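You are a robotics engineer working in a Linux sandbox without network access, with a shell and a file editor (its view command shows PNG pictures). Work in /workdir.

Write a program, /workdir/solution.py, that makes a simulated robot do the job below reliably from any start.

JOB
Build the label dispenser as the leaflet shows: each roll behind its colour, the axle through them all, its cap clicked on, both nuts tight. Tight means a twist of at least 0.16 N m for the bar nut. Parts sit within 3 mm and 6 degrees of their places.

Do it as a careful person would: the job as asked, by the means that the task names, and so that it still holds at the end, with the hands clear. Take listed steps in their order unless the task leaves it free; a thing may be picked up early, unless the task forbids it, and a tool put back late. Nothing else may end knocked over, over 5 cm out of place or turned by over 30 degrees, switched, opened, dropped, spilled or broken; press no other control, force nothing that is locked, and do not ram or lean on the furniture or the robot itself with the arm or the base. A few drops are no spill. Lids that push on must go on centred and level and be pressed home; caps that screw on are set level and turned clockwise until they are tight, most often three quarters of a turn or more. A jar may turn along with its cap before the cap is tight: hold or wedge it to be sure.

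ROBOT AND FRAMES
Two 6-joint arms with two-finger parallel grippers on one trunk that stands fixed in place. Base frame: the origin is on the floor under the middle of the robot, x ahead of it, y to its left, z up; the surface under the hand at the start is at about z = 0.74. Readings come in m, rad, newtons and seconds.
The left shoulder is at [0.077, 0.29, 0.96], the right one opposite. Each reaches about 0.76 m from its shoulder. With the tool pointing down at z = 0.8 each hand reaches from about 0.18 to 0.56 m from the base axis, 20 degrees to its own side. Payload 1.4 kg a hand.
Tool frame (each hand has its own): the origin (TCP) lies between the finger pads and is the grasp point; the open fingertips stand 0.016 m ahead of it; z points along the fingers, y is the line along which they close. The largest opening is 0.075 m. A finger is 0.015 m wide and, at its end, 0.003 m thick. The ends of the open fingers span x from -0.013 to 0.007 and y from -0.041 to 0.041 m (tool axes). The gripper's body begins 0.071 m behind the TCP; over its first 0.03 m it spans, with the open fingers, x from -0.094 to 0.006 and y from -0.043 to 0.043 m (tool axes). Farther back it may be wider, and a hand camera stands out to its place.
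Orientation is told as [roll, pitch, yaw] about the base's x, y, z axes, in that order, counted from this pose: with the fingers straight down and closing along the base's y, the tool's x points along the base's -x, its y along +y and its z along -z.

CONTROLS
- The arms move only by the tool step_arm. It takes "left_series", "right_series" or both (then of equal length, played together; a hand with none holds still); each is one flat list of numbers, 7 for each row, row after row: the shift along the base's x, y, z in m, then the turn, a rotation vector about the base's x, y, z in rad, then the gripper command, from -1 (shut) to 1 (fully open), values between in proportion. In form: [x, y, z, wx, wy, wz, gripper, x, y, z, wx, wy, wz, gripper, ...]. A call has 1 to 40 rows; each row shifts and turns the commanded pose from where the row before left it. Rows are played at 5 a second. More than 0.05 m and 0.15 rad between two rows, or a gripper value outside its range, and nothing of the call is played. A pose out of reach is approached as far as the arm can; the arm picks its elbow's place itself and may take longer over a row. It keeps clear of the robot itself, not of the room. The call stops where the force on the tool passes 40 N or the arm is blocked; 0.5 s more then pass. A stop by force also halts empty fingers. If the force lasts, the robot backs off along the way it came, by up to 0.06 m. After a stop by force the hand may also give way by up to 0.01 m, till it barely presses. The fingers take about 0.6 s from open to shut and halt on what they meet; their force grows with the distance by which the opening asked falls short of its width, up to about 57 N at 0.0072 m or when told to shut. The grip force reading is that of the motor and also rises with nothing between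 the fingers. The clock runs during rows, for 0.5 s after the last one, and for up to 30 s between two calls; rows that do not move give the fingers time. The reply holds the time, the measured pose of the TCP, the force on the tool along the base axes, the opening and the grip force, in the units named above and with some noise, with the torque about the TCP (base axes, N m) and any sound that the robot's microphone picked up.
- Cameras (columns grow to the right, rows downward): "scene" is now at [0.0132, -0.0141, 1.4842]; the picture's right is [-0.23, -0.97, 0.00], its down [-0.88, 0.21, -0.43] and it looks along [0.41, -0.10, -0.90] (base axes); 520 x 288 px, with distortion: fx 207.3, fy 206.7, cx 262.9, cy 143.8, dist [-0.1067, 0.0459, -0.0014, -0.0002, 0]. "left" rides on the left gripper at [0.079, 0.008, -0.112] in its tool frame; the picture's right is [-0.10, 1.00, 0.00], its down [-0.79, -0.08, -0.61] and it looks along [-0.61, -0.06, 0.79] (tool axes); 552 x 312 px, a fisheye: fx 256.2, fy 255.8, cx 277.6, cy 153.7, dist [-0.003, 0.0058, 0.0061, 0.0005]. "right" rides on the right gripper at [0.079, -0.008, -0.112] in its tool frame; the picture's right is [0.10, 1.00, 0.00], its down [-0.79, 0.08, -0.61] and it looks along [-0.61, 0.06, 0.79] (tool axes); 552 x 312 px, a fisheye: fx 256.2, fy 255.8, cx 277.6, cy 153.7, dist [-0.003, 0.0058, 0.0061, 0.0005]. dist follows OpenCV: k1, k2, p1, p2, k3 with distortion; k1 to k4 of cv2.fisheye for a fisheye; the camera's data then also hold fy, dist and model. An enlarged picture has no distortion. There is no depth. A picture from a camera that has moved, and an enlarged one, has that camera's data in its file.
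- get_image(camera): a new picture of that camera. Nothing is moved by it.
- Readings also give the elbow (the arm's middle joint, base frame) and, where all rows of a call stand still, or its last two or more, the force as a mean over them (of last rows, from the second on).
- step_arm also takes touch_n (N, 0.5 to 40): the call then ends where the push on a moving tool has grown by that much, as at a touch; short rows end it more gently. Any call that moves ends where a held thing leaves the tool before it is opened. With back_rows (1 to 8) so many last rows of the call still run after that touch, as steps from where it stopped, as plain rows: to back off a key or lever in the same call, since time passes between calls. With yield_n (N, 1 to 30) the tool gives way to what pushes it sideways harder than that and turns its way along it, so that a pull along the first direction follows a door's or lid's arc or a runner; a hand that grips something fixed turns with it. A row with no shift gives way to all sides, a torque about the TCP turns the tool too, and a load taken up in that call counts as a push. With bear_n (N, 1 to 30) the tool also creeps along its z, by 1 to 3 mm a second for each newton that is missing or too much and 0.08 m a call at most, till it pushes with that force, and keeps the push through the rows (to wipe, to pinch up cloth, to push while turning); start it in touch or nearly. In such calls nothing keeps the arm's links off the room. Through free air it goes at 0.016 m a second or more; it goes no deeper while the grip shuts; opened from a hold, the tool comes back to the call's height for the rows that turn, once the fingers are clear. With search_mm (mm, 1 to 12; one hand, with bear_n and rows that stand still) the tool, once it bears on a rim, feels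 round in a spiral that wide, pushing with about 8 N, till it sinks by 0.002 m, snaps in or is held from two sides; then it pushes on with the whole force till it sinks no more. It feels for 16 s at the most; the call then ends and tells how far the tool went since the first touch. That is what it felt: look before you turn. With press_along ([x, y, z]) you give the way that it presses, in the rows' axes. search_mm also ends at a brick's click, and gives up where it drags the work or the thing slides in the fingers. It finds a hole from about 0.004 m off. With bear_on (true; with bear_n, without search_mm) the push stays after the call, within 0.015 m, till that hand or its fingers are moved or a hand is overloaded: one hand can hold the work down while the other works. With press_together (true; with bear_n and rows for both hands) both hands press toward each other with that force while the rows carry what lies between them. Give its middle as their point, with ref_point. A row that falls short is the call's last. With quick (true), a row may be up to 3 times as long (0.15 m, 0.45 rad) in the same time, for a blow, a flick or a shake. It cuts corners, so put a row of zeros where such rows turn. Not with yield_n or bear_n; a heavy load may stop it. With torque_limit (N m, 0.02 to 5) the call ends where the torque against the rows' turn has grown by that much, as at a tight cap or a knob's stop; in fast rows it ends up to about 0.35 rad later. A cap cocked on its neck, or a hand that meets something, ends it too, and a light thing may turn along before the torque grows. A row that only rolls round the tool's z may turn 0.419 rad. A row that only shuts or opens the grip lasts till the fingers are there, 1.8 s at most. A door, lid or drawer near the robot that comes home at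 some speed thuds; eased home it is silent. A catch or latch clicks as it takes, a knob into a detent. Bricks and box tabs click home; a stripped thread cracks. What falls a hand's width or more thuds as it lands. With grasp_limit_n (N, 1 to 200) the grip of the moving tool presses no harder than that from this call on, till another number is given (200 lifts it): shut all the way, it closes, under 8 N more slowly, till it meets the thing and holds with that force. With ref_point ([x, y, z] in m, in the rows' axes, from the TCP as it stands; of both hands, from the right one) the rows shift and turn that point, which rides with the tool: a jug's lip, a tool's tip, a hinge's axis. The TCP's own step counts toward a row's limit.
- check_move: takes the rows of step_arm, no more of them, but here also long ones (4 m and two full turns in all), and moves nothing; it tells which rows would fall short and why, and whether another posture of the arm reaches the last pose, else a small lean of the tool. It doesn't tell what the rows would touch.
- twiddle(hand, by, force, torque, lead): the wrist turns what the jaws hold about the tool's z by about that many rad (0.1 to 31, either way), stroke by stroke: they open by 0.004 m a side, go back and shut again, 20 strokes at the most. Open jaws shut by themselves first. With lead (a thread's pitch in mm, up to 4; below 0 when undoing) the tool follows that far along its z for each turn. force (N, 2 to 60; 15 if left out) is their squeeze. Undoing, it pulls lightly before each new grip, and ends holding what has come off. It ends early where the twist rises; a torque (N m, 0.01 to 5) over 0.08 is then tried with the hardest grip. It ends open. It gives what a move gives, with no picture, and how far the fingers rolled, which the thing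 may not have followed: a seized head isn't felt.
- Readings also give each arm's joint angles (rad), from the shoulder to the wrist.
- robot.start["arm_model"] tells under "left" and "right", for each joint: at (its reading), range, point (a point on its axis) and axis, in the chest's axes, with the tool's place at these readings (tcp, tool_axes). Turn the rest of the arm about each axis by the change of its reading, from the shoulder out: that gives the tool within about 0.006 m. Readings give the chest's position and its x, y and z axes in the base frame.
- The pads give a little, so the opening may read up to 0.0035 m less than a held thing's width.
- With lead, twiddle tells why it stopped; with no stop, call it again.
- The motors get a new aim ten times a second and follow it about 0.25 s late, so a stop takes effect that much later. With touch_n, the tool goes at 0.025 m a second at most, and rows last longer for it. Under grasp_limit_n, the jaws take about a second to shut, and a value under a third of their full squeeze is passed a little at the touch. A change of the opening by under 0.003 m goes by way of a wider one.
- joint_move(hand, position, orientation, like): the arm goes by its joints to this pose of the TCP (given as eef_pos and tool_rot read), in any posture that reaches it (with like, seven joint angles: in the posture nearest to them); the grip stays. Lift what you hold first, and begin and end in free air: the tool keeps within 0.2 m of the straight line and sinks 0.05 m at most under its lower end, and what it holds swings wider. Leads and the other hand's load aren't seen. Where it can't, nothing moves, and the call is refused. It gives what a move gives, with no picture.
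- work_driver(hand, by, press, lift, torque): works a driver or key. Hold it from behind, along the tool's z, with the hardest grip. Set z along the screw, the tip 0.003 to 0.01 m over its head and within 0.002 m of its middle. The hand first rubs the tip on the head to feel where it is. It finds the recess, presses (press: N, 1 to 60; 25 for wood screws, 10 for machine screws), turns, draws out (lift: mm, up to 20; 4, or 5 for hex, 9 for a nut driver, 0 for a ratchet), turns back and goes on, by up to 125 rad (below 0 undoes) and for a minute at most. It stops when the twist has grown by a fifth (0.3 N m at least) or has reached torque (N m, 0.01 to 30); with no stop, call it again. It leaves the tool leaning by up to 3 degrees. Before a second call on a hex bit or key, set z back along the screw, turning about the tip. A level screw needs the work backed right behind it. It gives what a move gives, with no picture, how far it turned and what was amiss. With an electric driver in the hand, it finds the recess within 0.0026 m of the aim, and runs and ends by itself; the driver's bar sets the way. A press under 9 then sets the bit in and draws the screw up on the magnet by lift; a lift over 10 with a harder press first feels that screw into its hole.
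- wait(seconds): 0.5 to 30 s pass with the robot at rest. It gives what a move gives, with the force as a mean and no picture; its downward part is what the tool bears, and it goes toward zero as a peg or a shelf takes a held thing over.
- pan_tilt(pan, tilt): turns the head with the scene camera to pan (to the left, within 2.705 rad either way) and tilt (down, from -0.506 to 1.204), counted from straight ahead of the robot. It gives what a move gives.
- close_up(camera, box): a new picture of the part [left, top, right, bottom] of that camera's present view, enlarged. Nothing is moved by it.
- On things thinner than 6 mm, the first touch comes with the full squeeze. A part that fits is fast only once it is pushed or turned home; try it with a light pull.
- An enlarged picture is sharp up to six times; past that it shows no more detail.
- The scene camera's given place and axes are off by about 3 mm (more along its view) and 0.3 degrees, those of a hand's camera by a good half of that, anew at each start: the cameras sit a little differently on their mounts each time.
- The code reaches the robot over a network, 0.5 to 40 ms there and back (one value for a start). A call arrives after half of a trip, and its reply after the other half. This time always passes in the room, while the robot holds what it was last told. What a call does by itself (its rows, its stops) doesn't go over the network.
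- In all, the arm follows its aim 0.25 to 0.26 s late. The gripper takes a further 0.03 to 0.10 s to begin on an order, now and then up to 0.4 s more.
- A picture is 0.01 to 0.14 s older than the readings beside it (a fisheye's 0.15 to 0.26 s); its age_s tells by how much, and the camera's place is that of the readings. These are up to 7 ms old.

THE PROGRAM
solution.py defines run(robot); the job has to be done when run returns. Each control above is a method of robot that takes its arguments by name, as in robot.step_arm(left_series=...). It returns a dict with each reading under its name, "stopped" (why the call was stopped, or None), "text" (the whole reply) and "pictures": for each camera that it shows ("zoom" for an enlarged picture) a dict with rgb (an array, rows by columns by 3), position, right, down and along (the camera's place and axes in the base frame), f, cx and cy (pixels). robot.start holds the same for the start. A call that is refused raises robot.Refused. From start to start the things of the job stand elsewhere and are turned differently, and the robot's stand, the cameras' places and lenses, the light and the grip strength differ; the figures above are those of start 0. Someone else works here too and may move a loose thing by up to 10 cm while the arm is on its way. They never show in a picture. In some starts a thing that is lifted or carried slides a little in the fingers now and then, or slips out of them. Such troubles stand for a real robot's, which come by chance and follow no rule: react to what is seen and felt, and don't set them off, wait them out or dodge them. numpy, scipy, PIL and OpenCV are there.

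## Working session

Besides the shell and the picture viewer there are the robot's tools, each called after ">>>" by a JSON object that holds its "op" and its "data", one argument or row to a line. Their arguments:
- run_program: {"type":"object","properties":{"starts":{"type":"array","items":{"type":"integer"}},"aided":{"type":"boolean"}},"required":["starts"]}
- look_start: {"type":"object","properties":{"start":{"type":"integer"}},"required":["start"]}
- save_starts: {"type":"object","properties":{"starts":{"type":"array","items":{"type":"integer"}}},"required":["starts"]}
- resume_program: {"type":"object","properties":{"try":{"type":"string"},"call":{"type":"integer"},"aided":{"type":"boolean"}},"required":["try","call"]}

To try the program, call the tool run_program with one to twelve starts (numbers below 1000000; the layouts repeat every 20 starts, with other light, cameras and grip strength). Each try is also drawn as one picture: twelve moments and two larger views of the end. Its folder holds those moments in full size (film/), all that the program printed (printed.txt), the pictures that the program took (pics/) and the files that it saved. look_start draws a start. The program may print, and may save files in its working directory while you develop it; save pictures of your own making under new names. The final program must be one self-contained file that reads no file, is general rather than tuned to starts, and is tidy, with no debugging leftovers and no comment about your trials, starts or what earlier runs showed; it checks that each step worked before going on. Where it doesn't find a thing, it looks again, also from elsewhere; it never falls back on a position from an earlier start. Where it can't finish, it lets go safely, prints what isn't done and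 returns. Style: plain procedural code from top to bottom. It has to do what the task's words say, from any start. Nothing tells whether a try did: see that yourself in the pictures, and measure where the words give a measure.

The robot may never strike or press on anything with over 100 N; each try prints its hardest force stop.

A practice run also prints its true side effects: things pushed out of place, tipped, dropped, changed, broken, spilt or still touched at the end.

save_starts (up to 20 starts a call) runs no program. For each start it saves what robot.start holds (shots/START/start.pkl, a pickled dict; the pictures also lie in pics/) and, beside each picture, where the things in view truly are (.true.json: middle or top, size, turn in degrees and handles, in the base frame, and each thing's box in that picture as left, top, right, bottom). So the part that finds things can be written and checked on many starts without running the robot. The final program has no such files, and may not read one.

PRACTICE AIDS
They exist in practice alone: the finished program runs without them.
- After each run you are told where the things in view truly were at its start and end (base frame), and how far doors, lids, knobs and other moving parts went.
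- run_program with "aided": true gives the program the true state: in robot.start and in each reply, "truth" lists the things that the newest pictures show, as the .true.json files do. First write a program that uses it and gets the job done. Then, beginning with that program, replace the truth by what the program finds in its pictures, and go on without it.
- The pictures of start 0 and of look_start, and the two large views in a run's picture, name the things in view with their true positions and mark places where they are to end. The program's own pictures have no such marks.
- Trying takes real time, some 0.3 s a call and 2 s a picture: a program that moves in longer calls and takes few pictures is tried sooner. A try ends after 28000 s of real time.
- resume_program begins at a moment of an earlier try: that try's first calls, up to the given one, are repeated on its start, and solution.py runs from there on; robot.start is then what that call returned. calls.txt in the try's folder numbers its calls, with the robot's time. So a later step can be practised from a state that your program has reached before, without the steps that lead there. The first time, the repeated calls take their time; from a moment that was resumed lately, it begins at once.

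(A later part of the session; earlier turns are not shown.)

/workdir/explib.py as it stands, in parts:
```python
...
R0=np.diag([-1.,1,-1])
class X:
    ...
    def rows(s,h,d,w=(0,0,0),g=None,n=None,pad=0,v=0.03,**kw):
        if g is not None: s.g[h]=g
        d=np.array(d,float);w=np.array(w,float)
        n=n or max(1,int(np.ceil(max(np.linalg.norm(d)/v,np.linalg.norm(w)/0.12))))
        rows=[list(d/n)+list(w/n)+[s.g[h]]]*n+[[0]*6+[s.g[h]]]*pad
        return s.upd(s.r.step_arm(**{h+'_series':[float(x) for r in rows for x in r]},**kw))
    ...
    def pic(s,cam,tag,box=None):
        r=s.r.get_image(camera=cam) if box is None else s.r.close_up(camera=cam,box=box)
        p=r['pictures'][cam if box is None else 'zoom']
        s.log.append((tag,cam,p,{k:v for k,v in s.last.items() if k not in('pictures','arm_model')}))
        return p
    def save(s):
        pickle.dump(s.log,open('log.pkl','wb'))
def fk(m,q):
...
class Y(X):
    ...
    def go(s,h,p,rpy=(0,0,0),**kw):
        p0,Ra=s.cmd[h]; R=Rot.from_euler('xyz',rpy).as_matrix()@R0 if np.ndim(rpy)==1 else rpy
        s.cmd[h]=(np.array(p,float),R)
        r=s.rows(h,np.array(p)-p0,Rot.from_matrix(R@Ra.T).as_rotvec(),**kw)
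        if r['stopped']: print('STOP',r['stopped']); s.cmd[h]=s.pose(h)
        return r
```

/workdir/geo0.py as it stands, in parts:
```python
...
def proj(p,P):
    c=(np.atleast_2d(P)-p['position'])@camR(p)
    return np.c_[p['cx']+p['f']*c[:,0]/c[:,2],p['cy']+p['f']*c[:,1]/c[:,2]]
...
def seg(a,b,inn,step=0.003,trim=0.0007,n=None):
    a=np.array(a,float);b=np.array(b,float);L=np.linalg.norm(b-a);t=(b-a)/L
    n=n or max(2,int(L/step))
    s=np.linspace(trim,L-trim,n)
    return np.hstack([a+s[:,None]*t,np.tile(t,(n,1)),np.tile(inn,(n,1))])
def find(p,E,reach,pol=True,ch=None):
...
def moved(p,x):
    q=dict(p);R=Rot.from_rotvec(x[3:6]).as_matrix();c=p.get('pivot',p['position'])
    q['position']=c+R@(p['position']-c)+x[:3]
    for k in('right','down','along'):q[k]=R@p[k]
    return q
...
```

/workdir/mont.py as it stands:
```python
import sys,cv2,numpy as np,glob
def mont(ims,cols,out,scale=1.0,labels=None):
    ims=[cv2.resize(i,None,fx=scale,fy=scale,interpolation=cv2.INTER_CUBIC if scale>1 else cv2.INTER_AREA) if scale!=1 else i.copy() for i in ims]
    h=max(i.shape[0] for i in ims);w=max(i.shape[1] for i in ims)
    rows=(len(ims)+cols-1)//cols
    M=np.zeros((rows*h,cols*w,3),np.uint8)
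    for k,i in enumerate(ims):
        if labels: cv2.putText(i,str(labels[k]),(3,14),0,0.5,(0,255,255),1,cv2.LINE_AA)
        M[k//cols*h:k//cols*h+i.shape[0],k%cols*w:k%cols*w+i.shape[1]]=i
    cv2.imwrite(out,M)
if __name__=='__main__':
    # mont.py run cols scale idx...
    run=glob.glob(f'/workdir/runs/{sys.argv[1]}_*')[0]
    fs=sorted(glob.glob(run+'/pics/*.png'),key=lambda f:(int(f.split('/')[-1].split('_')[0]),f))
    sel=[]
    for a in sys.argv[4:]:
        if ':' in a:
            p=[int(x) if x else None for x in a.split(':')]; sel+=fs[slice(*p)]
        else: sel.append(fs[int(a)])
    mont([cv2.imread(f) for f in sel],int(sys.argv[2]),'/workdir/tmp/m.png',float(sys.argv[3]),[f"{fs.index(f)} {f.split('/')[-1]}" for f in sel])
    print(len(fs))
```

>>> {"op": "run_program", "data": {
  "starts": [3,5,6,11],
  "aided": true
}}

```text
start 3: the program ran to its end; ended at 103 s after 69 calls; force stops 0; side effects: none; picture: runs/005_start3/film.png
truly, at the start (base frame, m): end plate middle [0.307, 0.332, 0.787], turned -90.0 degrees; divider middle [0.307, 0.406, 0.787], turned -90.0 degrees; divider middle [0.307, 0.184, 0.787], turned -90.0 degrees; divider middle [0.307, 0.295, 0.787], turned -90.0 degrees; divider middle [0.307, 0.369, 0.787], turned -90.0 degrees; divider middle [0.307, 0.258, 0.787], turned -90.0 degrees; end plate middle [0.307, 0.221, 0.787], turned -90.0 degrees; red label roll middle [0.282, -0.375, 0.779], turned -51.0 degrees; orange label roll middle [0.397, -0.215, 0.779], turned -51.0 degrees; yellow label roll middle [0.282, -0.295, 0.779], turned -51.0 degrees; green label roll middle [0.282, -0.215, 0.779], turned -51.0 degrees; blue label roll middle [0.397, -0.375, 0.779], turned -51.0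 degrees; purple label roll middle [0.397, -0.295, 0.779], turned -51.0 degrees; axle middle [0.417, -0.004, 0.768], turned -19.0 degrees; guide bar middle [0.469, 0.0, 0.765], turned -90.0 degrees; axle cap middle [0.432, 0.16, 0.759], turned 33.0 degrees
truly, at the end (base frame, m): end plate middle [0.307, 0.332, 0.787], turned -90.0 degrees; divider middle [0.307, 0.406, 0.787], turned -90.0 degrees; divider middle [0.307, 0.184, 0.787], turned -90.0 degrees; divider middle [0.307, 0.295, 0.787], turned -90.0 degrees; divider middle [0.307, 0.369, 0.787], turned -90.0 degrees; divider middle [0.307, 0.258, 0.787], turned -90.0 degrees; end plate middle [0.307, 0.221, 0.787], turned -90.0 degrees; red label roll middle [0.282, -0.375, 0.779], turned -51.0 degrees; orange label roll middle [0.397, -0.215, 0.779], turned -51.0 degrees; yellow label roll middle [0.282, -0.295, 0.779], turned -51.0 degrees; green label roll middle [0.282, -0.215, 0.779], turned -51.0 degrees; blue label roll middle [0.397, -0.375, 0.779], turned -51.0 degrees; purple label roll middle [0.397, -0.295, 0.779], turned -51.0 degrees; axle middle [0.417, -0.004, 0.768], turned -19.0 degrees; guide bar middle [0.469, 0.0, 0.765], turned -90.0 degrees; axle cap middle [0.432, 0.16, 0.759], turned 33.0 degrees
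24, -0.546] [0.5, -1.0, -1.5] [0.0, 0.04, -0.03] 0.0749 None
[ 0.3429 -0.0411  0.8812][-0.0629 -0.2205  0.943 ] 56.9 [0.3422, -0.0402, 0.8799] [-0.061, -0.222, 0.941] [1.2, 0.3, 1.1] [0.03, 0.07, -0.03] 0.0749 None
[ 0.3392 -0.0118  0.8765][-0.1414 -0.1024  1.4436] 58.8 [0.3395, -0.0111, 0.8768] [-0.142, -0.11, 1.44] [-3.8, -5.8, -0.1] [0.06, 0.0, -0.02] 0.0749 None
[ 0.3361 -0.0079  0.8729][ 0.1731 -0.1129  0.3477] 61.7 [0.3366, -0.0098, 0.8703] [0.164, -0.112, 0.356] [0.4, -0.5, -2.0] [-0.04, 0.0, 0.02] 0.0749 None
[0.2948 0.0142 0.9161][ 0.1286 -0.1522 -0.2469] 63.9 [0.2951, 0.0149, 0.9136] [0.129, -0.149, -0.242] [3.3, 3.6, 0.3] [0.03, 0.02, 0.03] 0.0749 None
[ 0.3345 -0.0222  0.8635][ 0.1644 -0.1047  0.5308] 66.2 [0.3361, -0.0234, 0.8628] [0.159, -0.11, 0.524] [-3.6, -2.3, -0.1] [-0.04, -0.01, -0.01] 0.0749 None
[ 0.2833 -0.0016  0.8815][ 0.1437 -0.1247 -0.3743] 68.7 [0.2848, 0.0009, 0.8798] [0.14, -0.123, -0.367] [2.3, 2.0, -0.2] [0.02, 0.02, 0.01] 0.0749 None
[0.3028 0.0771 0.9047][-0.0182 -0.0953  1.1687] 72.2 [0.3032, 0.0771, 0.9027] [-0.021, -0.092, 1.162] [2.4, 3.8, 0.9] [-0.05, 0.01, -0.01] 0.0749 None
[ 0.3463 -0.0164  0.8844][-0.0437 -0.0849 -0.1427] 75.4 [0.3467, -0.0157, 0.8833] [-0.049, -0.08, -0.133] [0.9, 1.9, 0.3] [0.01, -0.01, 0.02] 0.0749 None
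[0.3337 0.0071 0.8943][ 0.0797 -0.0928  1.9683] 79.9 [0.3366, 0.0078, 0.8917] [0.073, -0.087, 1.96] [-0.9, -2.0, -1.0] [-0.02, -0.01, -0.04] 0.0749 None
[ 0.3389 -0.0467  0.87  ][-0.0078  0.1304  0.3405] 83.6 [0.3407, -0.0461, 0.8677] [-0.007, 0.136, 0.345] [-0.6, 0.4, 0.2] [0.03, -0.04, 0.04] 0.0749 None
[0.3307 0.0051 0.8607][ 0.1871  0.0611 -0.4039] 86.0 [0.3314, 0.0047, 0.858] [0.18, 0.063, -0.394] [3.6, 2.8, -0.3] [-0.03, 0.0, 0.05] 0.0749 None
[ 0.2727 -0.0992  0.9056][0.0592 0.1345 1.031 ] 89.5 [0.2737, -0.0978, 0.9049] [0.061, 0.138, 1.025] [3.1, 2.6, 0.3] [0.01, 0.03, -0.03] 0.0749 None
[0.2804 0.0235 0.8493][ 0.091  -0.1207 -0.173 ] 92.6 [0.2813, 0.0254, 0.8496] [0.091, -0.117, -0.169] [1.3, 1.1, 0.4] [0.01, 0.05, 0.01] 0.0749 None
[ 0.2863 -0.09    0.9103][-0.1541  0.0102 -0.0166] 94.5 [0.2872, -0.0866, 0.9088] [-0.148, 0.018, -0.019] [1.3, 0.4, -1.3] [0.04, 0.01, -0.06] 0.0749 None
[ 0.3147 -0.1099  0.9029][ 0.0814 -0.2411  0.0371] 96.1 [0.3152, -0.1076, 0.9022] [0.077, -0.238, 0.035] [2.5, 2.4, 0.1] [-0.06, -0.03, -0.05] 0.0749 None
[0.2804 0.0622 0.8898][-0.0724 -0.221   0.0156] 98.2 [0.2809, 0.0635, 0.8908] [-0.065, -0.215, 0.023] [-2.3, -4.8, -1.7] [0.02, 0.03, 0.04] 0.0749 None

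start 5: the program ran to its end; ended at 112 s after 69 calls; force stops 0; side effects: none; picture: runs/005_start5/film.png
truly, at the start (base frame, m): end plate middle [0.357, 0.282, 0.787], turned -90.0 degrees; divider middle [0.357, 0.356, 0.787], turned -90.0 degrees; divider middle [0.357, 0.134, 0.787], turned -90.0 degrees; divider middle [0.357, 0.245, 0.787], turned -90.0 degrees; divider middle [0.357, 0.319, 0.787], turned -90.0 degrees; divider middle [0.357, 0.208, 0.787], turned -90.0 degrees; end plate middle [0.357, 0.171, 0.787], turned -90.0 degrees; red label roll middle [0.332, -0.425, 0.779], turned -51.0 degrees; orange label roll middle [0.447, -0.265, 0.779], turned -51.0 degrees; yellow label roll middle [0.332, -0.345, 0.779], turned -51.0 degrees; green label roll middle [0.332, -0.265, 0.779], turned -51.0 degrees; blue label roll middle [0.447, -0.425, 0.779], turned -51.0 degrees; purple label roll middle [0.447, -0.345, 0.779], turned -51.0 degrees; axle middle [0.467, -0.054, 0.768], turned -19.0 degrees; guide bar middle [0.519, -0.05, 0.765], turned -90.0 degrees; axle cap middle [0.485, 0.129, 0.759], turned -104.0 degrees
truly, at the end (base frame, m): end plate middle [0.357, 0.282, 0.787], turned -90.0 degrees; divider middle [0.357, 0.356, 0.787], turned -90.0 degrees; divider middle [0.357, 0.134, 0.787], turned -90.0 degrees; divider middle [0.357, 0.245, 0.787], turned -90.0 degrees; divider middle [0.357, 0.319, 0.787], turned -90.0 degrees; divider middle [0.357, 0.208, 0.787], turned -90.0 degrees; end plate middle [0.357, 0.171, 0.787], turned -90.0 degrees; red label roll middle [0.332, -0.425, 0.779], turned -51.0 degrees; orange label roll middle [0.447, -0.265, 0.779], turned -51.0 degrees; yellow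 label roll middle [0.332, -0.345, 0.779], turned -51.0 degrees; green label roll middle [0.332, -0.265, 0.779], turned -51.0 degrees; blue label roll middle [0.447, -0.425, 0.779], turned -51.0 degrees; purple label roll middle [0.447, -0.345, 0.779], turned -51.0 degrees; axle middle [0.467, -0.054, 0.768], turned -19.0 degrees; guide bar middle [0.519, -0.05, 0.765], turned -90.0 degrees; axle cap middle [0.485, 0.129, 0.759], turned -104.0 degrees
-3.0, 0.3] [0.02, 0.0, 0.0] 0.0751 None
[ 0.3944 -0.0884  0.8985][-0.101  -0.0859  1.493 ] 62.3 [0.3929, -0.0884, 0.8984] [-0.099, -0.087, 1.489] [0.5, 0.1, -0.1] [0.0, 0.04, -0.03] 0.0751 None
[ 0.3617 -0.138   0.8398][ 0.1103  0.0278 -0.7733] 67.1 [0.3612, -0.1392, 0.8385] [0.1, 0.03, -0.766] [3.4, 2.7, -1.1] [-0.05, 0.03, 0.02] 0.0751 None
[ 0.3697 -0.1422  0.8669][ 0.0362 -0.1487  0.164 ] 69.7 [0.3701, -0.1408, 0.8652] [0.038, -0.141, 0.157] [-0.2, -0.1, -2.3] [0.06, 0.0, 0.0] 0.0751 None
[ 0.3564 -0.149   0.8907][ 0.0141 -0.1125 -0.22  ] 71.4 [0.3568, -0.1485, 0.8896] [0.014, -0.105, -0.213] [0.4, 0.9, -2.4] [0.02, 0.02, 0.01] 0.0751 None
[0.3575 0.0101 0.866 ][ 0.0837 -0.12    2.0327] 76.2 [0.3589, 0.0106, 0.8669] [0.075, -0.115, 2.026] [-3.4, -4.3, -0.5] [0.02, -0.03, -0.07] 0.0751 None
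[0.3563 0.028  0.9043][ 0.0434 -0.1908  1.3399] 78.4 [0.3559, 0.0283, 0.9023] [0.052, -0.181, 1.342] [1.6, 1.0, -1.8] [-0.01, 0.05, 0.02] 0.0751 None
[0.3274 0.0095 0.8614][ 0.0931 -0.0233  2.1298] 80.7 [0.3283, 0.0117, 0.863] [0.091, -0.024, 2.12] [0.5, 1.5, 1.5] [0.03, 0.0, -0.03] 0.0751 None
[ 0.3972 -0.0628  0.9105][ 0.1717 -0.1803 -0.6817] 86.5 [0.3985, -0.0601, 0.9092] [0.173, -0.175, -0.674] [3.9, 3.0, -0.5] [0.04, 0.03, 0.02] 0.0751 None
[ 0.3685 -0.101   0.8969][-0.0697 -0.219   1.4269] 91.1 [0.3708, -0.0993, 0.8948] [-0.077, -0.215, 1.419] [4.8, 2.3, 0.2] [0.03, 0.0, -0.02] 0.0751 None
[ 0.3719 -0.0565  0.9059][-0.0654 -0.0136  1.9976] 93.2 [0.3728, -0.0541, 0.9048] [-0.073, -0.016, 1.99] [-2.2, -2.7, -1.2] [0.07, 0.01, -0.01] 0.0751 None
[ 0.3309 -0.0669  0.8449][ 0.1941 -0.0193  1.0191] 96.0 [0.3316, -0.0664, 0.8443] [0.187, -0.01, 1.023] [-3.1, -2.0, 0.9] [-0.07, -0.05, 0.05] 0.0751 None
[ 0.3262 -0.1153  0.8577][-0.0953  0.1047  2.0999] 98.9 [0.3254, -0.1144, 0.8553] [-0.093, 0.103, 2.093] [3.6, 2.9, -0.3] [-0.01, 0.06, -0.05] 0.0751 None
[ 0.3257 -0.1281  0.8519][-0.1698 -0.2312  0.6096] 102.5 [0.3258, -0.1264, 0.8498] [-0.166, -0.218, 0.611] [1.8, 2.0, 0.3] [-0.01, 0.03, 0.0] 0.0751 None
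[ 0.3863 -0.0049  0.8953][-0.1956  0.0421 -0.4717] 104.8 [0.3798, -0.0186, 0.8885] [-0.176, 0.014, -0.344] [-6.0, -4.9, -2.1] [0.01, -0.04, 0.07] 0.0751 None
[ 0.3436 -0.0224  0.8453][ 0.0175 -0.0228 -0.2802] 106.4 [0.3364, -0.0366, 0.8372] [0.025, -0.072, -0.173] [3.1, 2.7, -0.9] [-0.03, 0.01, -0.05] 0.0751 None
[ 0.3982 -0.1401  0.8556][-0.1568 -0.0072 -0.0966] 108.4 [0.3917, -0.1525, 0.8492] [-0.134, -0.04, 0.012] [-4.6, -1.1, 0.5] [0.04, -0.04, -0.04] 0.0751 None

start 6: the program ran to its end; ended at 102 s after 69 calls; force stops 0; side effects: none; picture: runs/005_start6/film.png
truly, at the start (base frame, m): end plate middle [0.407, 0.232, 0.787], turned -90.0 degrees; divider middle [0.407, 0.306, 0.787], turned -90.0 degrees; divider middle [0.407, 0.084, 0.787], turned -90.0 degrees; divider middle [0.407, 0.195, 0.787], turned -90.0 degrees; divider middle [0.407, 0.269, 0.787], turned -90.0 degrees; divider middle [0.407, 0.158, 0.787], turned -90.0 degrees; end plate middle [0.407, 0.121, 0.787], turned -90.0 degrees; red label roll middle [0.382, -0.475, 0.779], turned -51.0 degrees; orange label roll middle [0.497, -0.315, 0.779], turned -51.0 degrees; yellow label roll middle [0.382, -0.395, 0.779], turned -51.0 degrees; green label roll middle [0.382, -0.315, 0.779], turned -51.0 degrees; blue label roll middle [0.497, -0.475, 0.779], turned -51.0 degrees; purple label roll middle [0.497, -0.395, 0.779], turned -51.0 degrees; axle middle [0.517, -0.104, 0.768], turned -19.0 degrees; guide bar middle [0.569, -0.1, 0.765], turned -90.0 degrees; axle cap middle [0.532, 0.099, 0.759], turned 139.0 degrees
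truly, at the end (base frame, m): end plate middle [0.407, 0.232, 0.787], turned -90.0 degrees; divider middle [0.407, 0.306, 0.787], turned -90.0 degrees; divider middle [0.407, 0.084, 0.787], turned -90.0 degrees; divider middle [0.407, 0.195, 0.787], turned -90.0 degrees; divider middle [0.407, 0.269, 0.787], turned -90.0 degrees; divider middle [0.407, 0.158, 0.787], turned -90.0 degrees; end plate middle [0.407, 0.121, 0.787], turned -90.0 degrees; red label roll middle [0.382, -0.475, 0.779], turned -51.0 degrees; orange label roll middle [0.497, -0.315, 0.779], turned -51.0 degrees; yellow label roll middle [0.382, -0.395, 0.779], turned -51.0 degrees; green label roll middle [0.382, -0.315, 0.779], turned -51.0 degrees; blue label roll middle [0.497, -0.475, 0.779], turned -51.0 degrees; purple label roll middle [0.497, -0.395, 0.779], turned -51.0 degrees; axle middle [0.517, -0.104, 0.768], turned -19.0 degrees; guide bar middle [0.569, -0.1, 0.765], turned -90.0 degrees; axle cap middle [0.532, 0.099, 0.759], turned 139.0 degrees
3] [0.0, -0.05, -0.06] 0.0751 None
[ 0.4138 -0.2155  0.8763][ 0.1114  0.0751 -0.7557] 51.8 [0.4121, -0.2154, 0.8766] [0.107, 0.066, -0.75] [-4.3, -0.9, 0.1] [0.0, 0.0, 0.05] 0.0751 None
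[ 0.4287 -0.0854  0.8609][ 0.0902 -0.2008  0.9613] 55.8 [0.4295, -0.0855, 0.8619] [0.087, -0.2, 0.957] [-4.3, -2.3, -1.4] [-0.01, -0.01, -0.05] 0.0751 None
[ 0.4223 -0.2282  0.8862][-0.129  -0.0803  1.2743] 57.8 [0.4212, -0.2294, 0.886] [-0.122, -0.084, 1.274] [3.0, 1.6, -0.7] [0.01, 0.03, -0.03] 0.0751 None
[ 0.4198 -0.0322  0.8529][ 0.0328 -0.0613 -0.3119] 61.5 [0.4196, -0.0334, 0.8537] [0.033, -0.067, -0.304] [-0.6, -1.3, 0.2] [-0.06, 0.0, 0.08] 0.0751 None
[ 0.42   -0.0959  0.8823][-0.0084  0.055   1.7942] 66.1 [0.4181, -0.095, 0.8803] [-0.002, 0.047, 1.791] [4.3, 2.6, 0.4] [0.05, 0.02, -0.04] 0.0751 None
[ 0.409  -0.1238  0.8939][ 0.0934  0.0897 -0.4489] 70.9 [0.4074, -0.1244, 0.8919] [0.085, 0.088, -0.445] [4.7, 1.9, 0.1] [-0.03, 0.03, 0.04] 0.0751 None
[ 0.4458 -0.1503  0.9182][-0.1928 -0.2485 -0.219 ] 72.8 [0.4453, -0.1489, 0.9185] [-0.185, -0.25, -0.222] [-5.2, -3.1, -1.2] [0.04, 0.02, -0.06] 0.0751 None
[ 0.4492 -0.1818  0.8978][-0.1047 -0.0053  1.3589] 76.6 [0.4475, -0.1814, 0.8967] [-0.107, -0.005, 1.355] [1.0, 1.1, 1.0] [0.01, -0.02, 0.0] 0.0751 None
[ 0.3812 -0.1091  0.8569][ 0.1604  0.0867 -0.2017] 80.4 [0.3782, -0.1095, 0.8554] [0.155, 0.091, -0.2] [0.9, 1.2, 0.1] [-0.04, -0.02, 0.0] 0.0751 None
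[ 0.4325 -0.1012  0.8515][-0.0691 -0.082  -0.0821] 82.0 [0.4301, -0.0989, 0.8519] [-0.056, -0.084, -0.093] [-4.8, -3.5, 0.1] [0.05, -0.02, -0.02] 0.0751 None
[ 0.3823 -0.1395  0.9075][0.0359 0.1031 1.2291] 85.3 [0.3808, -0.1382, 0.906] [0.04, 0.107, 1.22] [2.4, 1.9, 0.1] [0.03, -0.02, -0.03] 0.0751 None
[ 0.442  -0.1825  0.8442][0.1813 0.0814 1.6656] 87.1 [0.4383, -0.1814, 0.8454] [0.182, 0.084, 1.653] [-3.5, -2.0, 0.8] [-0.06, -0.03, -0.01] 0.0751 None
[ 0.375  -0.053   0.9085][ 0.0267 -0.0531  0.402 ] 90.2 [0.3719, -0.0514, 0.9064] [0.035, -0.051, 0.401] [-1.6, -2.3, -1.6] [0.05, -0.02, 0.04] 0.0751 None
[ 0.402  -0.0725  0.9056][-0.0718  0.0079  1.6802] 93.4 [0.3992, -0.0717, 0.9033] [-0.061, 0.003, 1.671] [3.2, 3.0, 0.5] [-0.01, 0.03, -0.03] 0.0751 None
[ 0.4155 -0.2232  0.8828][-0.09   -0.1109  0.7855] 96.0 [0.4131, -0.2232, 0.8817] [-0.089, -0.108, 0.786] [-0.9, -0.6, -1.3] [-0.08, -0.02, 0.0] 0.0751 None
[ 0.3913 -0.0531  0.9075][-0.0656 -0.0502 -0.1004] 98.5 [0.3897, -0.0517, 0.9079] [-0.061, -0.054, -0.098] [-4.7, -3.4, -1.1] [0.04, -0.06, 0.02] 0.0751 None

start 11: the program ran to its end; ended at 106 s after 69 calls; force stops 0; side effects: none; picture: runs/005_start11/film.png
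truly, at the start (base frame, m): end plate middle [0.307, 0.182, 0.787], turned -90.0 degrees; divider middle [0.307, 0.256, 0.787], turned -90.0 degrees; divider middle [0.307, 0.034, 0.787], turned -90.0 degrees; divider middle [0.307, 0.145, 0.787], turned -90.0 degrees; divider middle [0.307, 0.219, 0.787], turned -90.0 degrees; divider middle [0.307, 0.108, 0.787], turned -90.0 degrees; end plate middle [0.307, 0.071, 0.787], turned -90.0 degrees; red label roll middle [0.282, -0.525, 0.779], turned -51.0 degrees; orange label roll middle [0.397, -0.365, 0.779], turned -51.0 degrees; yellow label roll middle [0.282, -0.445, 0.779], turned -51.0 degrees; green label roll middle [0.282, -0.365, 0.779], turned -51.0 degrees; blue label roll middle [0.397, -0.525, 0.779], turned -51.0 degrees; purple label roll middle [0.397, -0.445, 0.779], turned -51.0 degrees; axle middle [0.417, -0.154, 0.768], turned -19.0 degrees; guide bar middle [0.469, -0.15, 0.765], turned -90.0 degrees; axle cap middle [0.421, 0.002, 0.759], turned -1.0 degrees
truly, at the end (base frame, m): end plate middle [0.307, 0.182, 0.787], turned -90.0 degrees; divider middle [0.307, 0.256, 0.787], turned -90.0 degrees; divider middle [0.307, 0.034, 0.787], turned -90.0 degrees; divider middle [0.307, 0.145, 0.787], turned -90.0 degrees; divider middle [0.307, 0.219, 0.787], turned -90.0 degrees; divider middle [0.307, 0.108, 0.787], turned -90.0 degrees; end plate middle [0.307, 0.071, 0.787], turned -90.0 degrees; red label roll middle [0.282, -0.525, 0.779], turned -51.0 degrees; orange label roll middle [0.397, -0.365, 0.779], turned -51.0 degrees; yellow label roll middle [0.282, -0.445, 0.779], turned -51.0 degrees; green label roll middle [0.282, -0.365, 0.779], turned -51.0 degrees; blue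 label roll middle [0.397, -0.525, 0.779], turned -51.0 degrees; purple label roll middle [0.397, -0.445, 0.779], turned -51.0 degrees; axle middle [0.417, -0.154, 0.768], turned -19.0 degrees; guide bar middle [0.469, -0.15, 0.765], turned -90.0 degrees; axle cap middle [0.421, 0.002, 0.759], turned -1.0 degrees
-1.9, 0.1] [-0.02, 0.08, -0.01] 0.075 None
[ 0.3224 -0.0664  0.8982][-0.1153  0.0922  0.4378] 57.0 [0.3208, -0.0662, 0.8981] [-0.113, 0.091, 0.438] [-3.2, -3.4, -1.1] [0.03, -0.03, 0.03] 0.075 None
[ 0.2938 -0.1347  0.8592][-0.0867 -0.1196  1.7492] 60.3 [0.2946, -0.1347, 0.8582] [-0.087, -0.116, 1.742] [1.7, 3.3, -1.2] [-0.05, 0.0, -0.04] 0.075 None
[ 0.3217 -0.1982  0.869 ][-0.1943 -0.2168  0.966 ] 62.6 [0.3208, -0.1974, 0.8681] [-0.187, -0.211, 0.971] [2.8, 2.1, -0.6] [0.03, 0.08, 0.04] 0.075 None
[ 0.3007 -0.0826  0.9071][-0.0775 -0.1858  2.2263] 65.8 [0.3014, -0.0832, 0.9072] [-0.082, -0.183, 2.22] [0.8, 0.7, 0.8] [0.02, 0.01, -0.01] 0.075 None
[ 0.3194 -0.2278  0.8884][-0.0055 -0.0822  1.1654] 68.5 [0.3189, -0.2256, 0.8886] [-0.002, -0.086, 1.173] [0.9, 0.4, -0.1] [0.01, -0.03, 0.03] 0.075 None
[ 0.3489 -0.2617  0.8653][-0.1432 -0.2247  0.7707] 70.2 [0.3481, -0.2609, 0.8641] [-0.14, -0.222, 0.777] [-3.9, -0.2, 0.2] [-0.04, 0.0, 0.04] 0.075 None
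[ 0.2724 -0.068   0.9012][ 0.0215 -0.1109  0.8674] 72.7 [0.273, -0.0699, 0.9011] [0.019, -0.112, 0.867] [-1.9, -2.6, -0.1] [-0.01, -0.05, -0.02] 0.075 None
[ 0.3219 -0.2683  0.9005][ 0.0942 -0.2427 -0.8087] 76.5 [0.3208, -0.2669, 0.9006] [0.095, -0.237, -0.803] [1.4, 0.6, -2.2] [0.0, -0.01, 0.0] 0.075 None
[ 0.3142 -0.1664  0.8611][-0.0944  0.0585  1.8194] 81.8 [0.3123, -0.1667, 0.8618] [-0.098, 0.058, 1.819] [-0.4, -0.5, 2.1] [0.0, 0.02, -0.04] 0.075 None
[ 0.3246 -0.0595  0.8787][0.0726 0.0029 0.0254] 85.9 [0.3236, -0.0599, 0.8798] [0.075, 0.001, 0.031] [-2.7, -1.8, -0.5] [-0.03, -0.02, 0.04] 0.075 None
[ 0.3034 -0.1543  0.9057][ 0.1455  0.091  -0.0256] 87.7 [0.3045, -0.1542, 0.9056] [0.139, 0.085, -0.028] [4.0, 0.6, -0.1] [-0.02, -0.01, -0.04] 0.075 None
[ 0.3366 -0.1846  0.8693][-0.0611  0.1134 -0.8085] 90.0 [0.3345, -0.1842, 0.8706] [-0.058, 0.12, -0.799] [-3.6, -0.4, 0.0] [0.05, 0.02, -0.01] 0.075 None
[ 0.2806 -0.0746  0.8767][ 0.0253 -0.0487  1.8463] 95.5 [0.2802, -0.0746, 0.8757] [0.031, -0.045, 1.845] [2.7, 2.9, -1.4] [-0.01, -0.01, -0.03] 0.075 None
[ 0.351  -0.2461  0.8428][-0.0656  0.0274  0.4121] 98.9 [0.35, -0.2455, 0.8431] [-0.059, 0.026, 0.421] [1.6, 0.5, -0.1] [0.0, 0.04, 0.03] 0.075 None
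[ 0.3232 -0.1753  0.8548][ 0.1074  0.0698 -0.5494] 101.6 [0.323, -0.1768, 0.8535] [0.106, 0.068, -0.545] [3.7, -0.4, -0.6] [-0.02, 0.03, 0.02] 0.075 None
[ 0.2936 -0.159   0.9071][ 0.1462  0.0874 -0.8485] 103.1 [0.2943, -0.1596, 0.9074] [0.148, 0.084, -0.838] [2.0, -0.1, -0.3] [0.04, -0.04, -0.01] 0.075 None
```

```bash
cd /workdir; ls runs; grep STOP runs/*/printed.txt
```

```text
002_start1
003_start3
004_start3
005_start11
005_start3
005_start5
005_start6
```

```bash
cd /workdir; cat > ba2.py <<'EOF'
from geo0 import *
import sys
from explib import fk,R0
def model(O):
    hl,xf,xb,pitch,sw,sl=0.1449,-0.0679,0.0402,0.034,0.006,0.0569
    E=[seg([xf,-hl,0],[xf,hl,0],[1,0,0],n=60),seg([xb,-hl,0],[xb,hl,0],[-1,0,0],n=60),seg([xf,hl,0],[xb,hl,0],[0,-1,0],n=30),seg([xf,-hl,0],[xb,-hl,0],[0,1,0],n=30)]
    for k in range(-3,4):
        for s in(-1,1):
            E.append(seg([-sl/2,k*pitch+s*sw/2,0],[sl/2,k*pitch+s*sw/2,0],[0,s,0],n=16))
            E.append(seg([s*sl/2,k*pitch-sw/2,0],[s*sl/2,k*pitch+sw/2,0],[s,0,0],n=3,trim=0.0015))
    E=np.vstack(E);E[:,:3]+=O;return E
rng=np.random.default_rng(0)
def locate(v,E,x0,tries):
    best=(-1,None)
    for tr in range(tries):
        x=x0+rng.normal(size=6)*[.004,.004,.004,.02,.02,.02]*(tr>0)
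        for reach in(20,12,8,5,3,2):
            o=find(moved(v,x),E,reach)
            f=lambda x:np.r_[((proj(moved(v,x),E[:,:3])-o[0])*o[1]).sum(1)[o[2]],(x-x0)/0.03]
            x=least_squares(f,x,loss='cauchy',f_scale=reach/4,x_scale=0.01,max_nfev=10).x
        s=(abs(f(x))<0.5).sum()
        if s>best[0]:best=(s,x)
    return best
if __name__=='__main__':
  out={}
  for st in(3,5,6,11):
    L=pickle.load(open(f'runs/005_start{st}/log.pkl','rb'))
    O=L[0][1];am=L[0][2];E=model(O)
    for h in('left','right'):
        x0=np.zeros(6);D=[]
        for k,(t,c,p,l) in enumerate([a for a in L if a[1] is h or (isinstance(a[1],str) and a[1]==h)]):
            v=dict(p,pivot=np.array(l[h+'_eef_pos']))
            s,x=locate(v,E,x0,12 if k<3 else 4)
            D.append((s,x,moved(v,x),p,l));x0=np.median([d[1] for d in D],0)
        out[st,h]=(O,am[h],D)
        print(st,h,[int(d[0]) for d in D],x0[:3]*1e3,np.degrees(x0[3:]))
        e=np.array([np.r_[(fk(am[h],d[4][h+'_joint angles'])[0]-d[4][h+'_eef_pos'])*1e3] for d in D]);print('  fk err',e.mean(0),e.std(0))
  pickle.dump(out,open('tmp/cal.pkl','wb'))
EOF
time python3 ba2.py
```

```text
3 left [284, 287, 357, 379, 288, 306, 252, 338, 381, 237, 338, 389, 233, 292, 310, 329] [-5.2491 -2.6493 -2.8037] [-1.3448 -1.4081 -1.4223]
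  fk err [-0.0636  0.1362 -0.2194] [0.2389 0.2421 0.331 ]
3 right [280, 290, 328, 411, 317, 382, 205, 306, 284, 310, 329, 388, 328, 295, 266, 364] [ 1.2101 -4.2086 -3.9391] [-1.6978 -0.5622  3.6866]
  fk err [-0.0696 -0.0205  0.0492] [0.2631 0.2025 0.2964]
5 left [271, 354, 259, 191, 233, 200, 217, 330, 269, 296, 185, 264, 366, 257, 201, 363] [-0.0304  6.1431 -3.3337] [0.7268 0.8274 1.9638]
  fk err [-0.0734 -0.0821  0.0064] [0.3061 0.2317 0.2467]
5 right [307, 247, 285, 267, 212, 183, 190, 252, 302, 311, 302, 290, 292, 358, 306, 192] [-3.2133 -1.0836 -2.4329] [-0.2986 -0.8201 -2.3741]
  fk err [ 0.0502 -0.0615 -0.0197] [0.2506 0.2988 0.2813]
6 left [319, 251, 311, 353, 344, 251, 224, 349, 288, 349, 200, 198, 343, 280, 190, 350] [ 3.8585  8.8854 -6.5842] [ 2.2239  1.5129 -2.8666]
  fk err [-0.0687  0.0005 -0.1191] [0.22   0.3336 0.2806]
6 right [222, 263, 349, 290, 297, 365, 182, 336, 300, 299, 389, 336, 344, 279, 230, 380] [ 0.3619  0.4502 -3.1745] [-1.8635 -2.2397  0.3468]
  fk err [-0.012  -0.0433 -0.038 ] [0.229  0.1969 0.1927]
11 left [215, 135, 162, 195, 167, 175, 216, 187, 228, 154, 209, 181, 142, 214, 213, 120] [  4.131  -24.7936  -6.098 ] [2.7048 0.6277 2.091 ]
  fk err [-0.0687 -0.0818 -0.098 ] [0.2444 0.2754 0.2988]
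11 right [275, 210, 265, 164, 296, 188, 221, 131, 271, 229, 356, 282, 163, 213, 299, 341] [-0.3364  4.4725 -0.6574] [-0.1023 -2.3379  0.4841]
  fk err [-0.0182  0.0482 -0.1085] [0.2145 0.2105 0.1633]
real	0m24.115s
user	0m23.784s
sys	0m0.329s
```

```bash
cd /workdir; cat > ba3.py <<'EOF'
from ba2 import *
out=pickle.load(open('tmp/cal.pkl','rb'))
def feats(m,q,qprev,tcp):
    p,R,J=fk(m,q)
    J=[(a,c+[0,0,0.96]) for a,c in J]
    cols=[np.r_[np.cross(a,p-c),a] for a,c in J]
    # lever arms
    masses=[(J[1][1]*.5+J[2][1]*.5,1.5,1),(J[2][1]*.5+J[3][1]*.5,1.0,2),(J[4][1],0.5,3),(p-R[:,2]*0.11-R[:,0]*0.03,0.9,5)]
    tau=[sum(np.cross(c-J[i][1],[0,0,-9.81*mm])@J[i][0] for c,mm,k in masses if k>=i) for i in range(6)]
    dq=np.delete(np.array(q)-qprev,2)
    F={'off':np.array(cols).T,'sag':np.array([c*t for c,t in zip(cols,tau)]).T[:,1:5],
       'cam':np.vstack([R,np.zeros((3,3))]),'camr':np.vstack([np.zeros((3,3)),R]),'base':np.eye(6)[:,:3],'baser':np.array([np.r_[np.cross(a,p-J[0][1]),a] for a in np.eye(3)[:2]]).T,
       'back':np.array([c*np.tanh(d/0.02) for c,d in zip(cols,dq)]).T,'gain':np.array([c*(d) for c,d in zip(cols,np.delete(np.array(q)-m['at'],2))]).T,
       'len':np.array([np.r_[J[2][1]-J[1][1],0,0,0],np.r_[J[3][1]-J[2][1],0,0,0]]).T}
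    return F,tau
sig={'off':0.04,'sag':0.01,'cam':0.002,'camr':0.003,'base':0.003,'back':0.005,'gain':0.01,'len':0.005,'baser':0.005}
for use in (['off','base'],['off','base','cam','camr'],['off','base','cam','camr','sag'],['off','base','cam','camr','sag','back'],['off','base','cam','camr','sag','gain'],['off','base','cam','camr','sag','len','baser']):
  print(use)
  for key,(O,m,D) in out.items():
    if key==(11,'left'):continue
    h=key[1];A=[];b=[];qp=np.array(m['at'])
    for s,x,v,p,l in D:
        F,tau=feats(m,l[h+'_joint angles'],qp,None);qp=np.array(l[h+'_joint angles'])
        A.append(np.hstack([F[k] for k in use]));b.append(x)
    S=np.concatenate([[sig[k]]*F[k].shape[1] for k in use])
    w=np.tile([1/3e-4]*3+[1/0.002]*3,len(D));A=np.vstack(A);b=np.concatenate(b)
    for it in range(3):
        ww=w if it==0 else w/np.sqrt(1+(r*w/2)**2)
        z=np.linalg.lstsq(np.vstack([A*ww[:,None],np.diag(1/S)]),np.r_[b*ww,0*S],rcond=None)[0]
        r=b-A@z
    rr=r.reshape(-1,6)
    print('  ',key,(np.median(abs(rr),0)*1.48*[1e3,1e3,1e3,57,57,57]).round(2),(z*1e3).round(1) if len(use)>=5 and use[-1] in('sag','back') else '')
EOF
python3 ba3.py
```

```text
['off', 'base']
   (3, 'left') [2.03 0.8  0.47 0.11 0.14 0.32] 
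   (3, 'right') [0.87 0.68 0.6  0.24 0.19 0.2 ] 
   (5, 'left') [0.24 1.05 0.49 0.18 0.14 0.15] 
   (5, 'right') [1.7  1.37 0.43 0.15 0.14 0.25] 
   (6, 'left') [0.83 0.76 0.44 0.2  0.17 0.18] 
   (6, 'right') [0.55 0.78 0.75 0.24 0.23 0.13] 
   (11, 'right') [2.18 1.81 0.34 0.25 0.09 0.2 ] 
['off', 'base', 'cam', 'camr']
   (3, 'left') [1.36 0.74 0.68 0.11 0.15 0.31] 
   (3, 'right') [0.74 1.06 0.63 0.25 0.17 0.16] 
   (5, 'left') [0.44 0.85 0.52 0.15 0.14 0.17] 
   (5, 'right') [0.7  0.48 0.34 0.1  0.09 0.24] 
   (6, 'left') [0.73 0.48 0.54 0.12 0.14 0.22] 
   (6, 'right') [0.52 0.69 0.76 0.27 0.13 0.15] 
   (11, 'right') [0.6  0.76 0.39 0.24 0.13 0.19] 
['off', 'base', 'cam', 'camr', 'sag']
   (3, 'left') [0.57 0.72 0.47 0.11 0.2  0.31] [ -1.8 -29.6  10.9 -31.6   1.9 -26.3  -9.1  -1.3  -3.1   2.9   0.4   0.3   1.1   0.6   0.1   2.3  -1.2  15.7  13.4]
   (3, 'right') [0.49 0.47 0.76 0.14 0.1  0.16] [  2.  -26.8   6.7  -3.1  20.6 -65.9   4.5   4.7  -3.4   0.1   0.6  -1.7  -1.5  -1.5  -0.4   1.7   4.2  13.8   5.5]
   (5, 'left') [0.42 1.01 0.81 0.09 0.12 0.16] [ -0.1 -12.8   4.1   9.1  -1.9  34.5   4.7   2.8  -4.3   0.6   0.1  -1.6  -0.5   1.2  -0.2   1.    1.1  14.2   9.8]
   (5, 'right') [0.49 0.75 0.27 0.08 0.07 0.25] [  2.6 -11.7   3.9 -11.5  16.1  42.1  -3.4  -0.6  -3.3   2.6   0.1  -0.5  -0.6   2.3   0.2   0.9  -0.3  12.4   9.9]
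   (6, 'left') [0.83 0.38 0.47 0.13 0.11 0.21] [ -6.8  17.3  -0.3  38.    9.8 -56.7   7.   -2.1  -2.4   0.5  -0.8   0.6   2.9  -0.    0.4  -0.6  -0.   13.    9.8]
   (6, 'right') [0.44 0.52 0.53 0.18 0.08 0.14] [ 15.7 -44.8  13.  -21.2  49.2   7.8  -0.4   2.3  -4.6  -0.8  -0.3   1.7  -2.   -2.8   0.1   2.3   2.5  12.9  10.9]
   (11, 'right') [0.44 0.57 0.37 0.19 0.16 0.19] [  6.  -16.6   5.4 -39.1  20.3  -2.9  -8.    1.1  -0.9  -2.9   0.6  -0.9   0.    0.1  -0.1   1.3   1.    8.2  15.5]
['off', 'base', 'cam', 'camr', 'sag', 'back']
   (3, 'left') [0.29 0.29 0.21 0.07 0.08 0.11] [ -1.5 -24.8  10.8 -32.7   1.3 -25.8  -9.9  -0.2  -3.6   2.    0.4  -1.    0.3   0.7   0.1   2.1  -1.7   8.4  14.5  -2.6  -1.2  -1.1  -1.7  -0.8  -0.4]
   (3, 'right') [0.25 0.26 0.83 0.1  0.07 0.14] [  2.7  -2.5  -1.5  -7.2  21.3 -65.1   1.9   2.6  -1.2  -0.5   0.1  -2.5  -1.5  -2.5  -0.4   0.6   3.8  12.8  -0.6  -2.1  -0.3  -0.6   0.5  -2.1  -1.5]
   (5, 'left') [0.57 0.27 0.86 0.18 0.15 0.12] [  0.9 -14.8  11.1  11.9  -2.2  35.1   3.8   3.9  -3.8   0.4   0.3  -0.9  -0.1   1.   -0.2   1.7  -2.2  20.    0.1  -1.8  -1.3  -0.2  -0.4  -1.8  -0.7]
   (5, 'right') [0.53 0.26 0.4  0.06 0.1  0.05] [  3.7 -16.    5.6 -12.1  16.5  42.4  -3.4  -0.9  -3.    2.   -0.   -0.1  -0.7   1.8   0.2   1.3  -0.3  12.7   4.3  -2.1  -0.9  -0.2   0.1  -1.8  -1.5]
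   (6, 'left') [0.53 0.34 0.5  0.09 0.09 0.11] [ -0.4  27.7 -21.   43.2  10.3 -51.6   7.3   0.6  -2.6  -0.1  -0.2   1.    2.8  -0.1   0.3  -1.3   2.5  10.1   8.3  -2.3   0.7   0.6  -0.7  -0.6  -1.5]
   (6, 'right') [0.24 0.52 0.31 0.17 0.09 0.04] [ 14.9 -37.9   5.4 -18.8  49.    6.2  -2.2   2.1  -5.   -0.5  -0.3   0.4  -1.4  -2.9   0.1   2.5   1.7  11.4  10.   -1.5  -0.9   0.5  -0.2   0.1  -0.9]
   (11, 'right') [0.24 0.42 0.37 0.11 0.13 0.1 ] [  2.3  -2.5   0.8 -39.7  19.6  -6.4 -10.2   1.1  -0.4  -2.8   0.6  -1.2   0.4  -0.4  -0.1   0.5   0.4   6.8   9.5  -1.7  -0.8  -1.    0.3  -2.1  -0.6]
['off', 'base', 'cam', 'camr', 'sag', 'gain']
   (3, 'left') [0.6  0.36 0.42 0.09 0.14 0.18] 
   (3, 'right') [0.38 0.44 0.7  0.11 0.12 0.12] 
   (5, 'left') [0.39 0.73 1.01 0.12 0.12 0.09] 
   (5, 'right') [0.5  0.65 0.26 0.05 0.07 0.16] 
   (6, 'left') [0.74 0.51 0.49 0.09 0.1  0.14] 
   (6, 'right') [0.48 0.62 0.48 0.18 0.09 0.1 ] 
   (11, 'right') [0.41 0.48 0.4  0.2  0.15 0.16] 
['off', 'base', 'cam', 'camr', 'sag', 'len', 'baser']
   (3, 'left') [0.61 0.27 0.35 0.1  0.12 0.22] 
   (3, 'right') [0.65 0.31 0.24 0.09 0.11 0.14] 
   (5, 'left') [0.47 0.58 0.37 0.11 0.1  0.15] 
   (5, 'right') [0.44 0.65 0.3  0.1  0.08 0.24] 
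   (6, 'left') [0.54 0.38 0.28 0.11 0.1  0.18] 
   (6, 'right') [0.4  0.58 0.22 0.12 0.1  0.15] 
   (11, 'right') [0.42 0.48 0.15 0.11 0.15 0.2 ] 
```

```bash
cd /workdir; cat >> explib.py <<'EOF'
def fish(p,P):
    c=(np.atleast_2d(P)-p['position'])@np.array([p['right'],p['down'],p['along']]).T
    r=np.hypot(c[:,0],c[:,1]);th=np.arctan2(r,c[:,2])
    return np.c_[p['cx']+p['f']*th*c[:,0]/r,p['cy']+p['f']*th*c[:,1]/r]
def boxat(p,P,half):
    u,v=fish(p,P)[0]
    return [float(np.clip(a,0,m)) for a,m in zip((u-half,v-half,u+half,v+half),(552,312,552,312))]
EOF
cat explib.py > solution.py; cat >> solution.py <<'EOF'
def run(robot):
    x=Y(robot)
    O=np.array([0.331,0,0.769])
    x.log.append(('start',O,robot.start['arm_model'],None))
    x.go('left',[0.25,0.48,0.97]); x.go('right',[0.25,-0.48,0.97])
    def look(h,p,rpy,T):
        x.go(h,p,rpy,pad=2)
        f=x.pic(h,'full')
        x.pic(h,'base',[100,10,452,230])
        for n,t,half in T:
            try: x.pic(h,n,boxat(f,np.array(t),half))
            except robot.Refused as e: print(n,e)
    look('left',[0.25,0.12,0.82],[0,0,0],[('stud',[0.279,0.129,0.785],45),('plate',[0.307,0.184,0.79],70)])
    look('left',[0.30,0.08,0.85],[0,0,1.0],[('stud',[0.279,0.129,0.785],45),('plate',[0.307,0.184,0.79],70),('cap',[0.432,0.16,0.76],45)])
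    look('left',[0.46,0.13,0.83],[0,0,-1.2],[('barhole',[0.469,0.129,0.77],45),('tip',[0.417,0.11,0.768],45)])
    look('left',[0.41,0.22,0.86],[0,0,0],[('nut',[0.45,0.29,0.76],45),('cap',[0.432,0.16,0.76],45)])
    look('left',[0.43,0.27,0.80],[0,-0.2,0.9],[('nut',[0.45,0.29,0.76],60)])
    x.go('left',[0.43,0.27,0.9],[0,-0.2,0.9])
    x.go('left',[0.25,0.48,0.97])
    look('right',[0.27,-0.13,0.83],[0,0,-1.0],[('stud',[0.279,-0.129,0.785],45),('roll',[0.282,-0.215,0.779],70)])
    look('right',[0.44,-0.11,0.84],[0,0,0],[('knob',[0.417,-0.115,0.768],45),('barhole',[0.469,-0.129,0.77],45)])
    look('right',[0.30,-0.2,0.86],[0,0,1.3],[('roll',[0.282,-0.215,0.779],70),('stud',[0.279,-0.129,0.785],45)])
    # the left gripper seen from the right camera
    x.go('left',[0.33,0.08,0.86],[0,0,0],pad=2)
    look('right',[0.31,-0.15,0.90],[0.55,0,1.57],[('grip',[0.33,0.08,0.92],110)])
    x.pic('scene','gs',[170,60,310,190])
    x.go('left',[0.33,0.08,0.86],[0,0,-1.57],pad=2)
    look('right',[0.31,-0.17,0.90],[0.55,0,1.57],[('grip',[0.33,0.08,0.92],110)])
    x.pic('scene','gs',[170,60,310,190])
    x.go('right',[0.25,-0.48,0.97])
    x.go('left',[0.33,0.0,0.81],[0,0,0],pad=2)
    for g in (1,0.3,-0.4,-1):
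        x.rows('left',[0,0,0],g=g,n=5)
        x.pic('left','fing',[190,80,370,260])
    x.save()
EOF
```

```text
(no output)
```

>>> {"op": "run_program", "data": {
  "starts": [3]
}}

```text
start 3: the program ran to its end; ended at 58 s after 66 calls; force stops 0; side effects: none; picture: runs/006_start3/film.png
truly, at the start (base frame, m): end plate middle [0.307, 0.332, 0.787], turned -90.0 degrees; divider middle [0.307, 0.406, 0.787], turned -90.0 degrees; divider middle [0.307, 0.184, 0.787], turned -90.0 degrees; divider middle [0.307, 0.295, 0.787], turned -90.0 degrees; divider middle [0.307, 0.369, 0.787], turned -90.0 degrees; divider middle [0.307, 0.258, 0.787], turned -90.0 degrees; end plate middle [0.307, 0.221, 0.787], turned -90.0 degrees; red label roll middle [0.282, -0.375, 0.779], turned -51.0 degrees; orange label roll middle [0.397, -0.215, 0.779], turned -51.0 degrees; yellow label roll middle [0.282, -0.295, 0.779], turned -51.0 degrees; green label roll middle [0.282, -0.215, 0.779], turned -51.0 degrees; blue label roll middle [0.397, -0.375, 0.779], turned -51.0 degrees; purple label roll middle [0.397, -0.295, 0.779], turned -51.0 degrees; axle middle [0.417, -0.004, 0.768], turned -19.0 degrees; guide bar middle [0.469, 0.0, 0.765], turned -90.0 degrees; axle cap middle [0.432, 0.16, 0.759], turned 33.0 degrees
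truly, at the end (base frame, m): end plate middle [0.307, 0.332, 0.787], turned -90.0 degrees; divider middle [0.307, 0.406, 0.787], turned -90.0 degrees; divider middle [0.307, 0.184, 0.787], turned -90.0 degrees; divider middle [0.307, 0.295, 0.787], turned -90.0 degrees; divider middle [0.307, 0.369, 0.787], turned -90.0 degrees; divider middle [0.307, 0.258, 0.787], turned -90.0 degrees; end plate middle [0.307, 0.221, 0.787], turned -90.0 degrees; red label roll middle [0.282, -0.375, 0.779], turned -10.0 degrees; orange label roll middle [0.397, -0.215, 0.779], turned -10.0 degrees; yellow label roll middle [0.282, -0.295, 0.779], turned -10.0 degrees; green label roll middle [0.282, -0.215, 0.779], turned -10.0 degrees; blue label roll middle [0.397, -0.375, 0.779], turned -10.0 degrees; purple label roll middle [0.397, -0.295, 0.779], turned -10.0 degrees; axle middle [0.417, -0.004, 0.768], turned -19.0 degrees; guide bar middle [0.469, 0.0, 0.765], turned -90.0 degrees; axle cap middle [0.432, 0.16, 0.759], turned 33.0 degrees
```

```bash
cd /workdir; python3 -c "
import pickle
from mont import mont
L=pickle.load(open('runs/006_start3/log.pkl','rb'))
I=[i for i,l in enumerate(L) if l[0] in('stud','plate','cap','barhole','tip','nut','roll','knob')]
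mont([L[i][2]['rgb'][...,::-1] for i in I],5,'tmp/m.png',0.6,[f'{i} {L[i][0]}' for i in I])
I=[i for i,l in enumerate(L) if l[0] in('grip','gs','fing')]
mont([L[i][2]['rgb'][...,::-1] for i in I],4,'tmp/m1.png',0.75,[f'{i} {L[i][0]}' for i in I])
"
```

```text
(no output)
```

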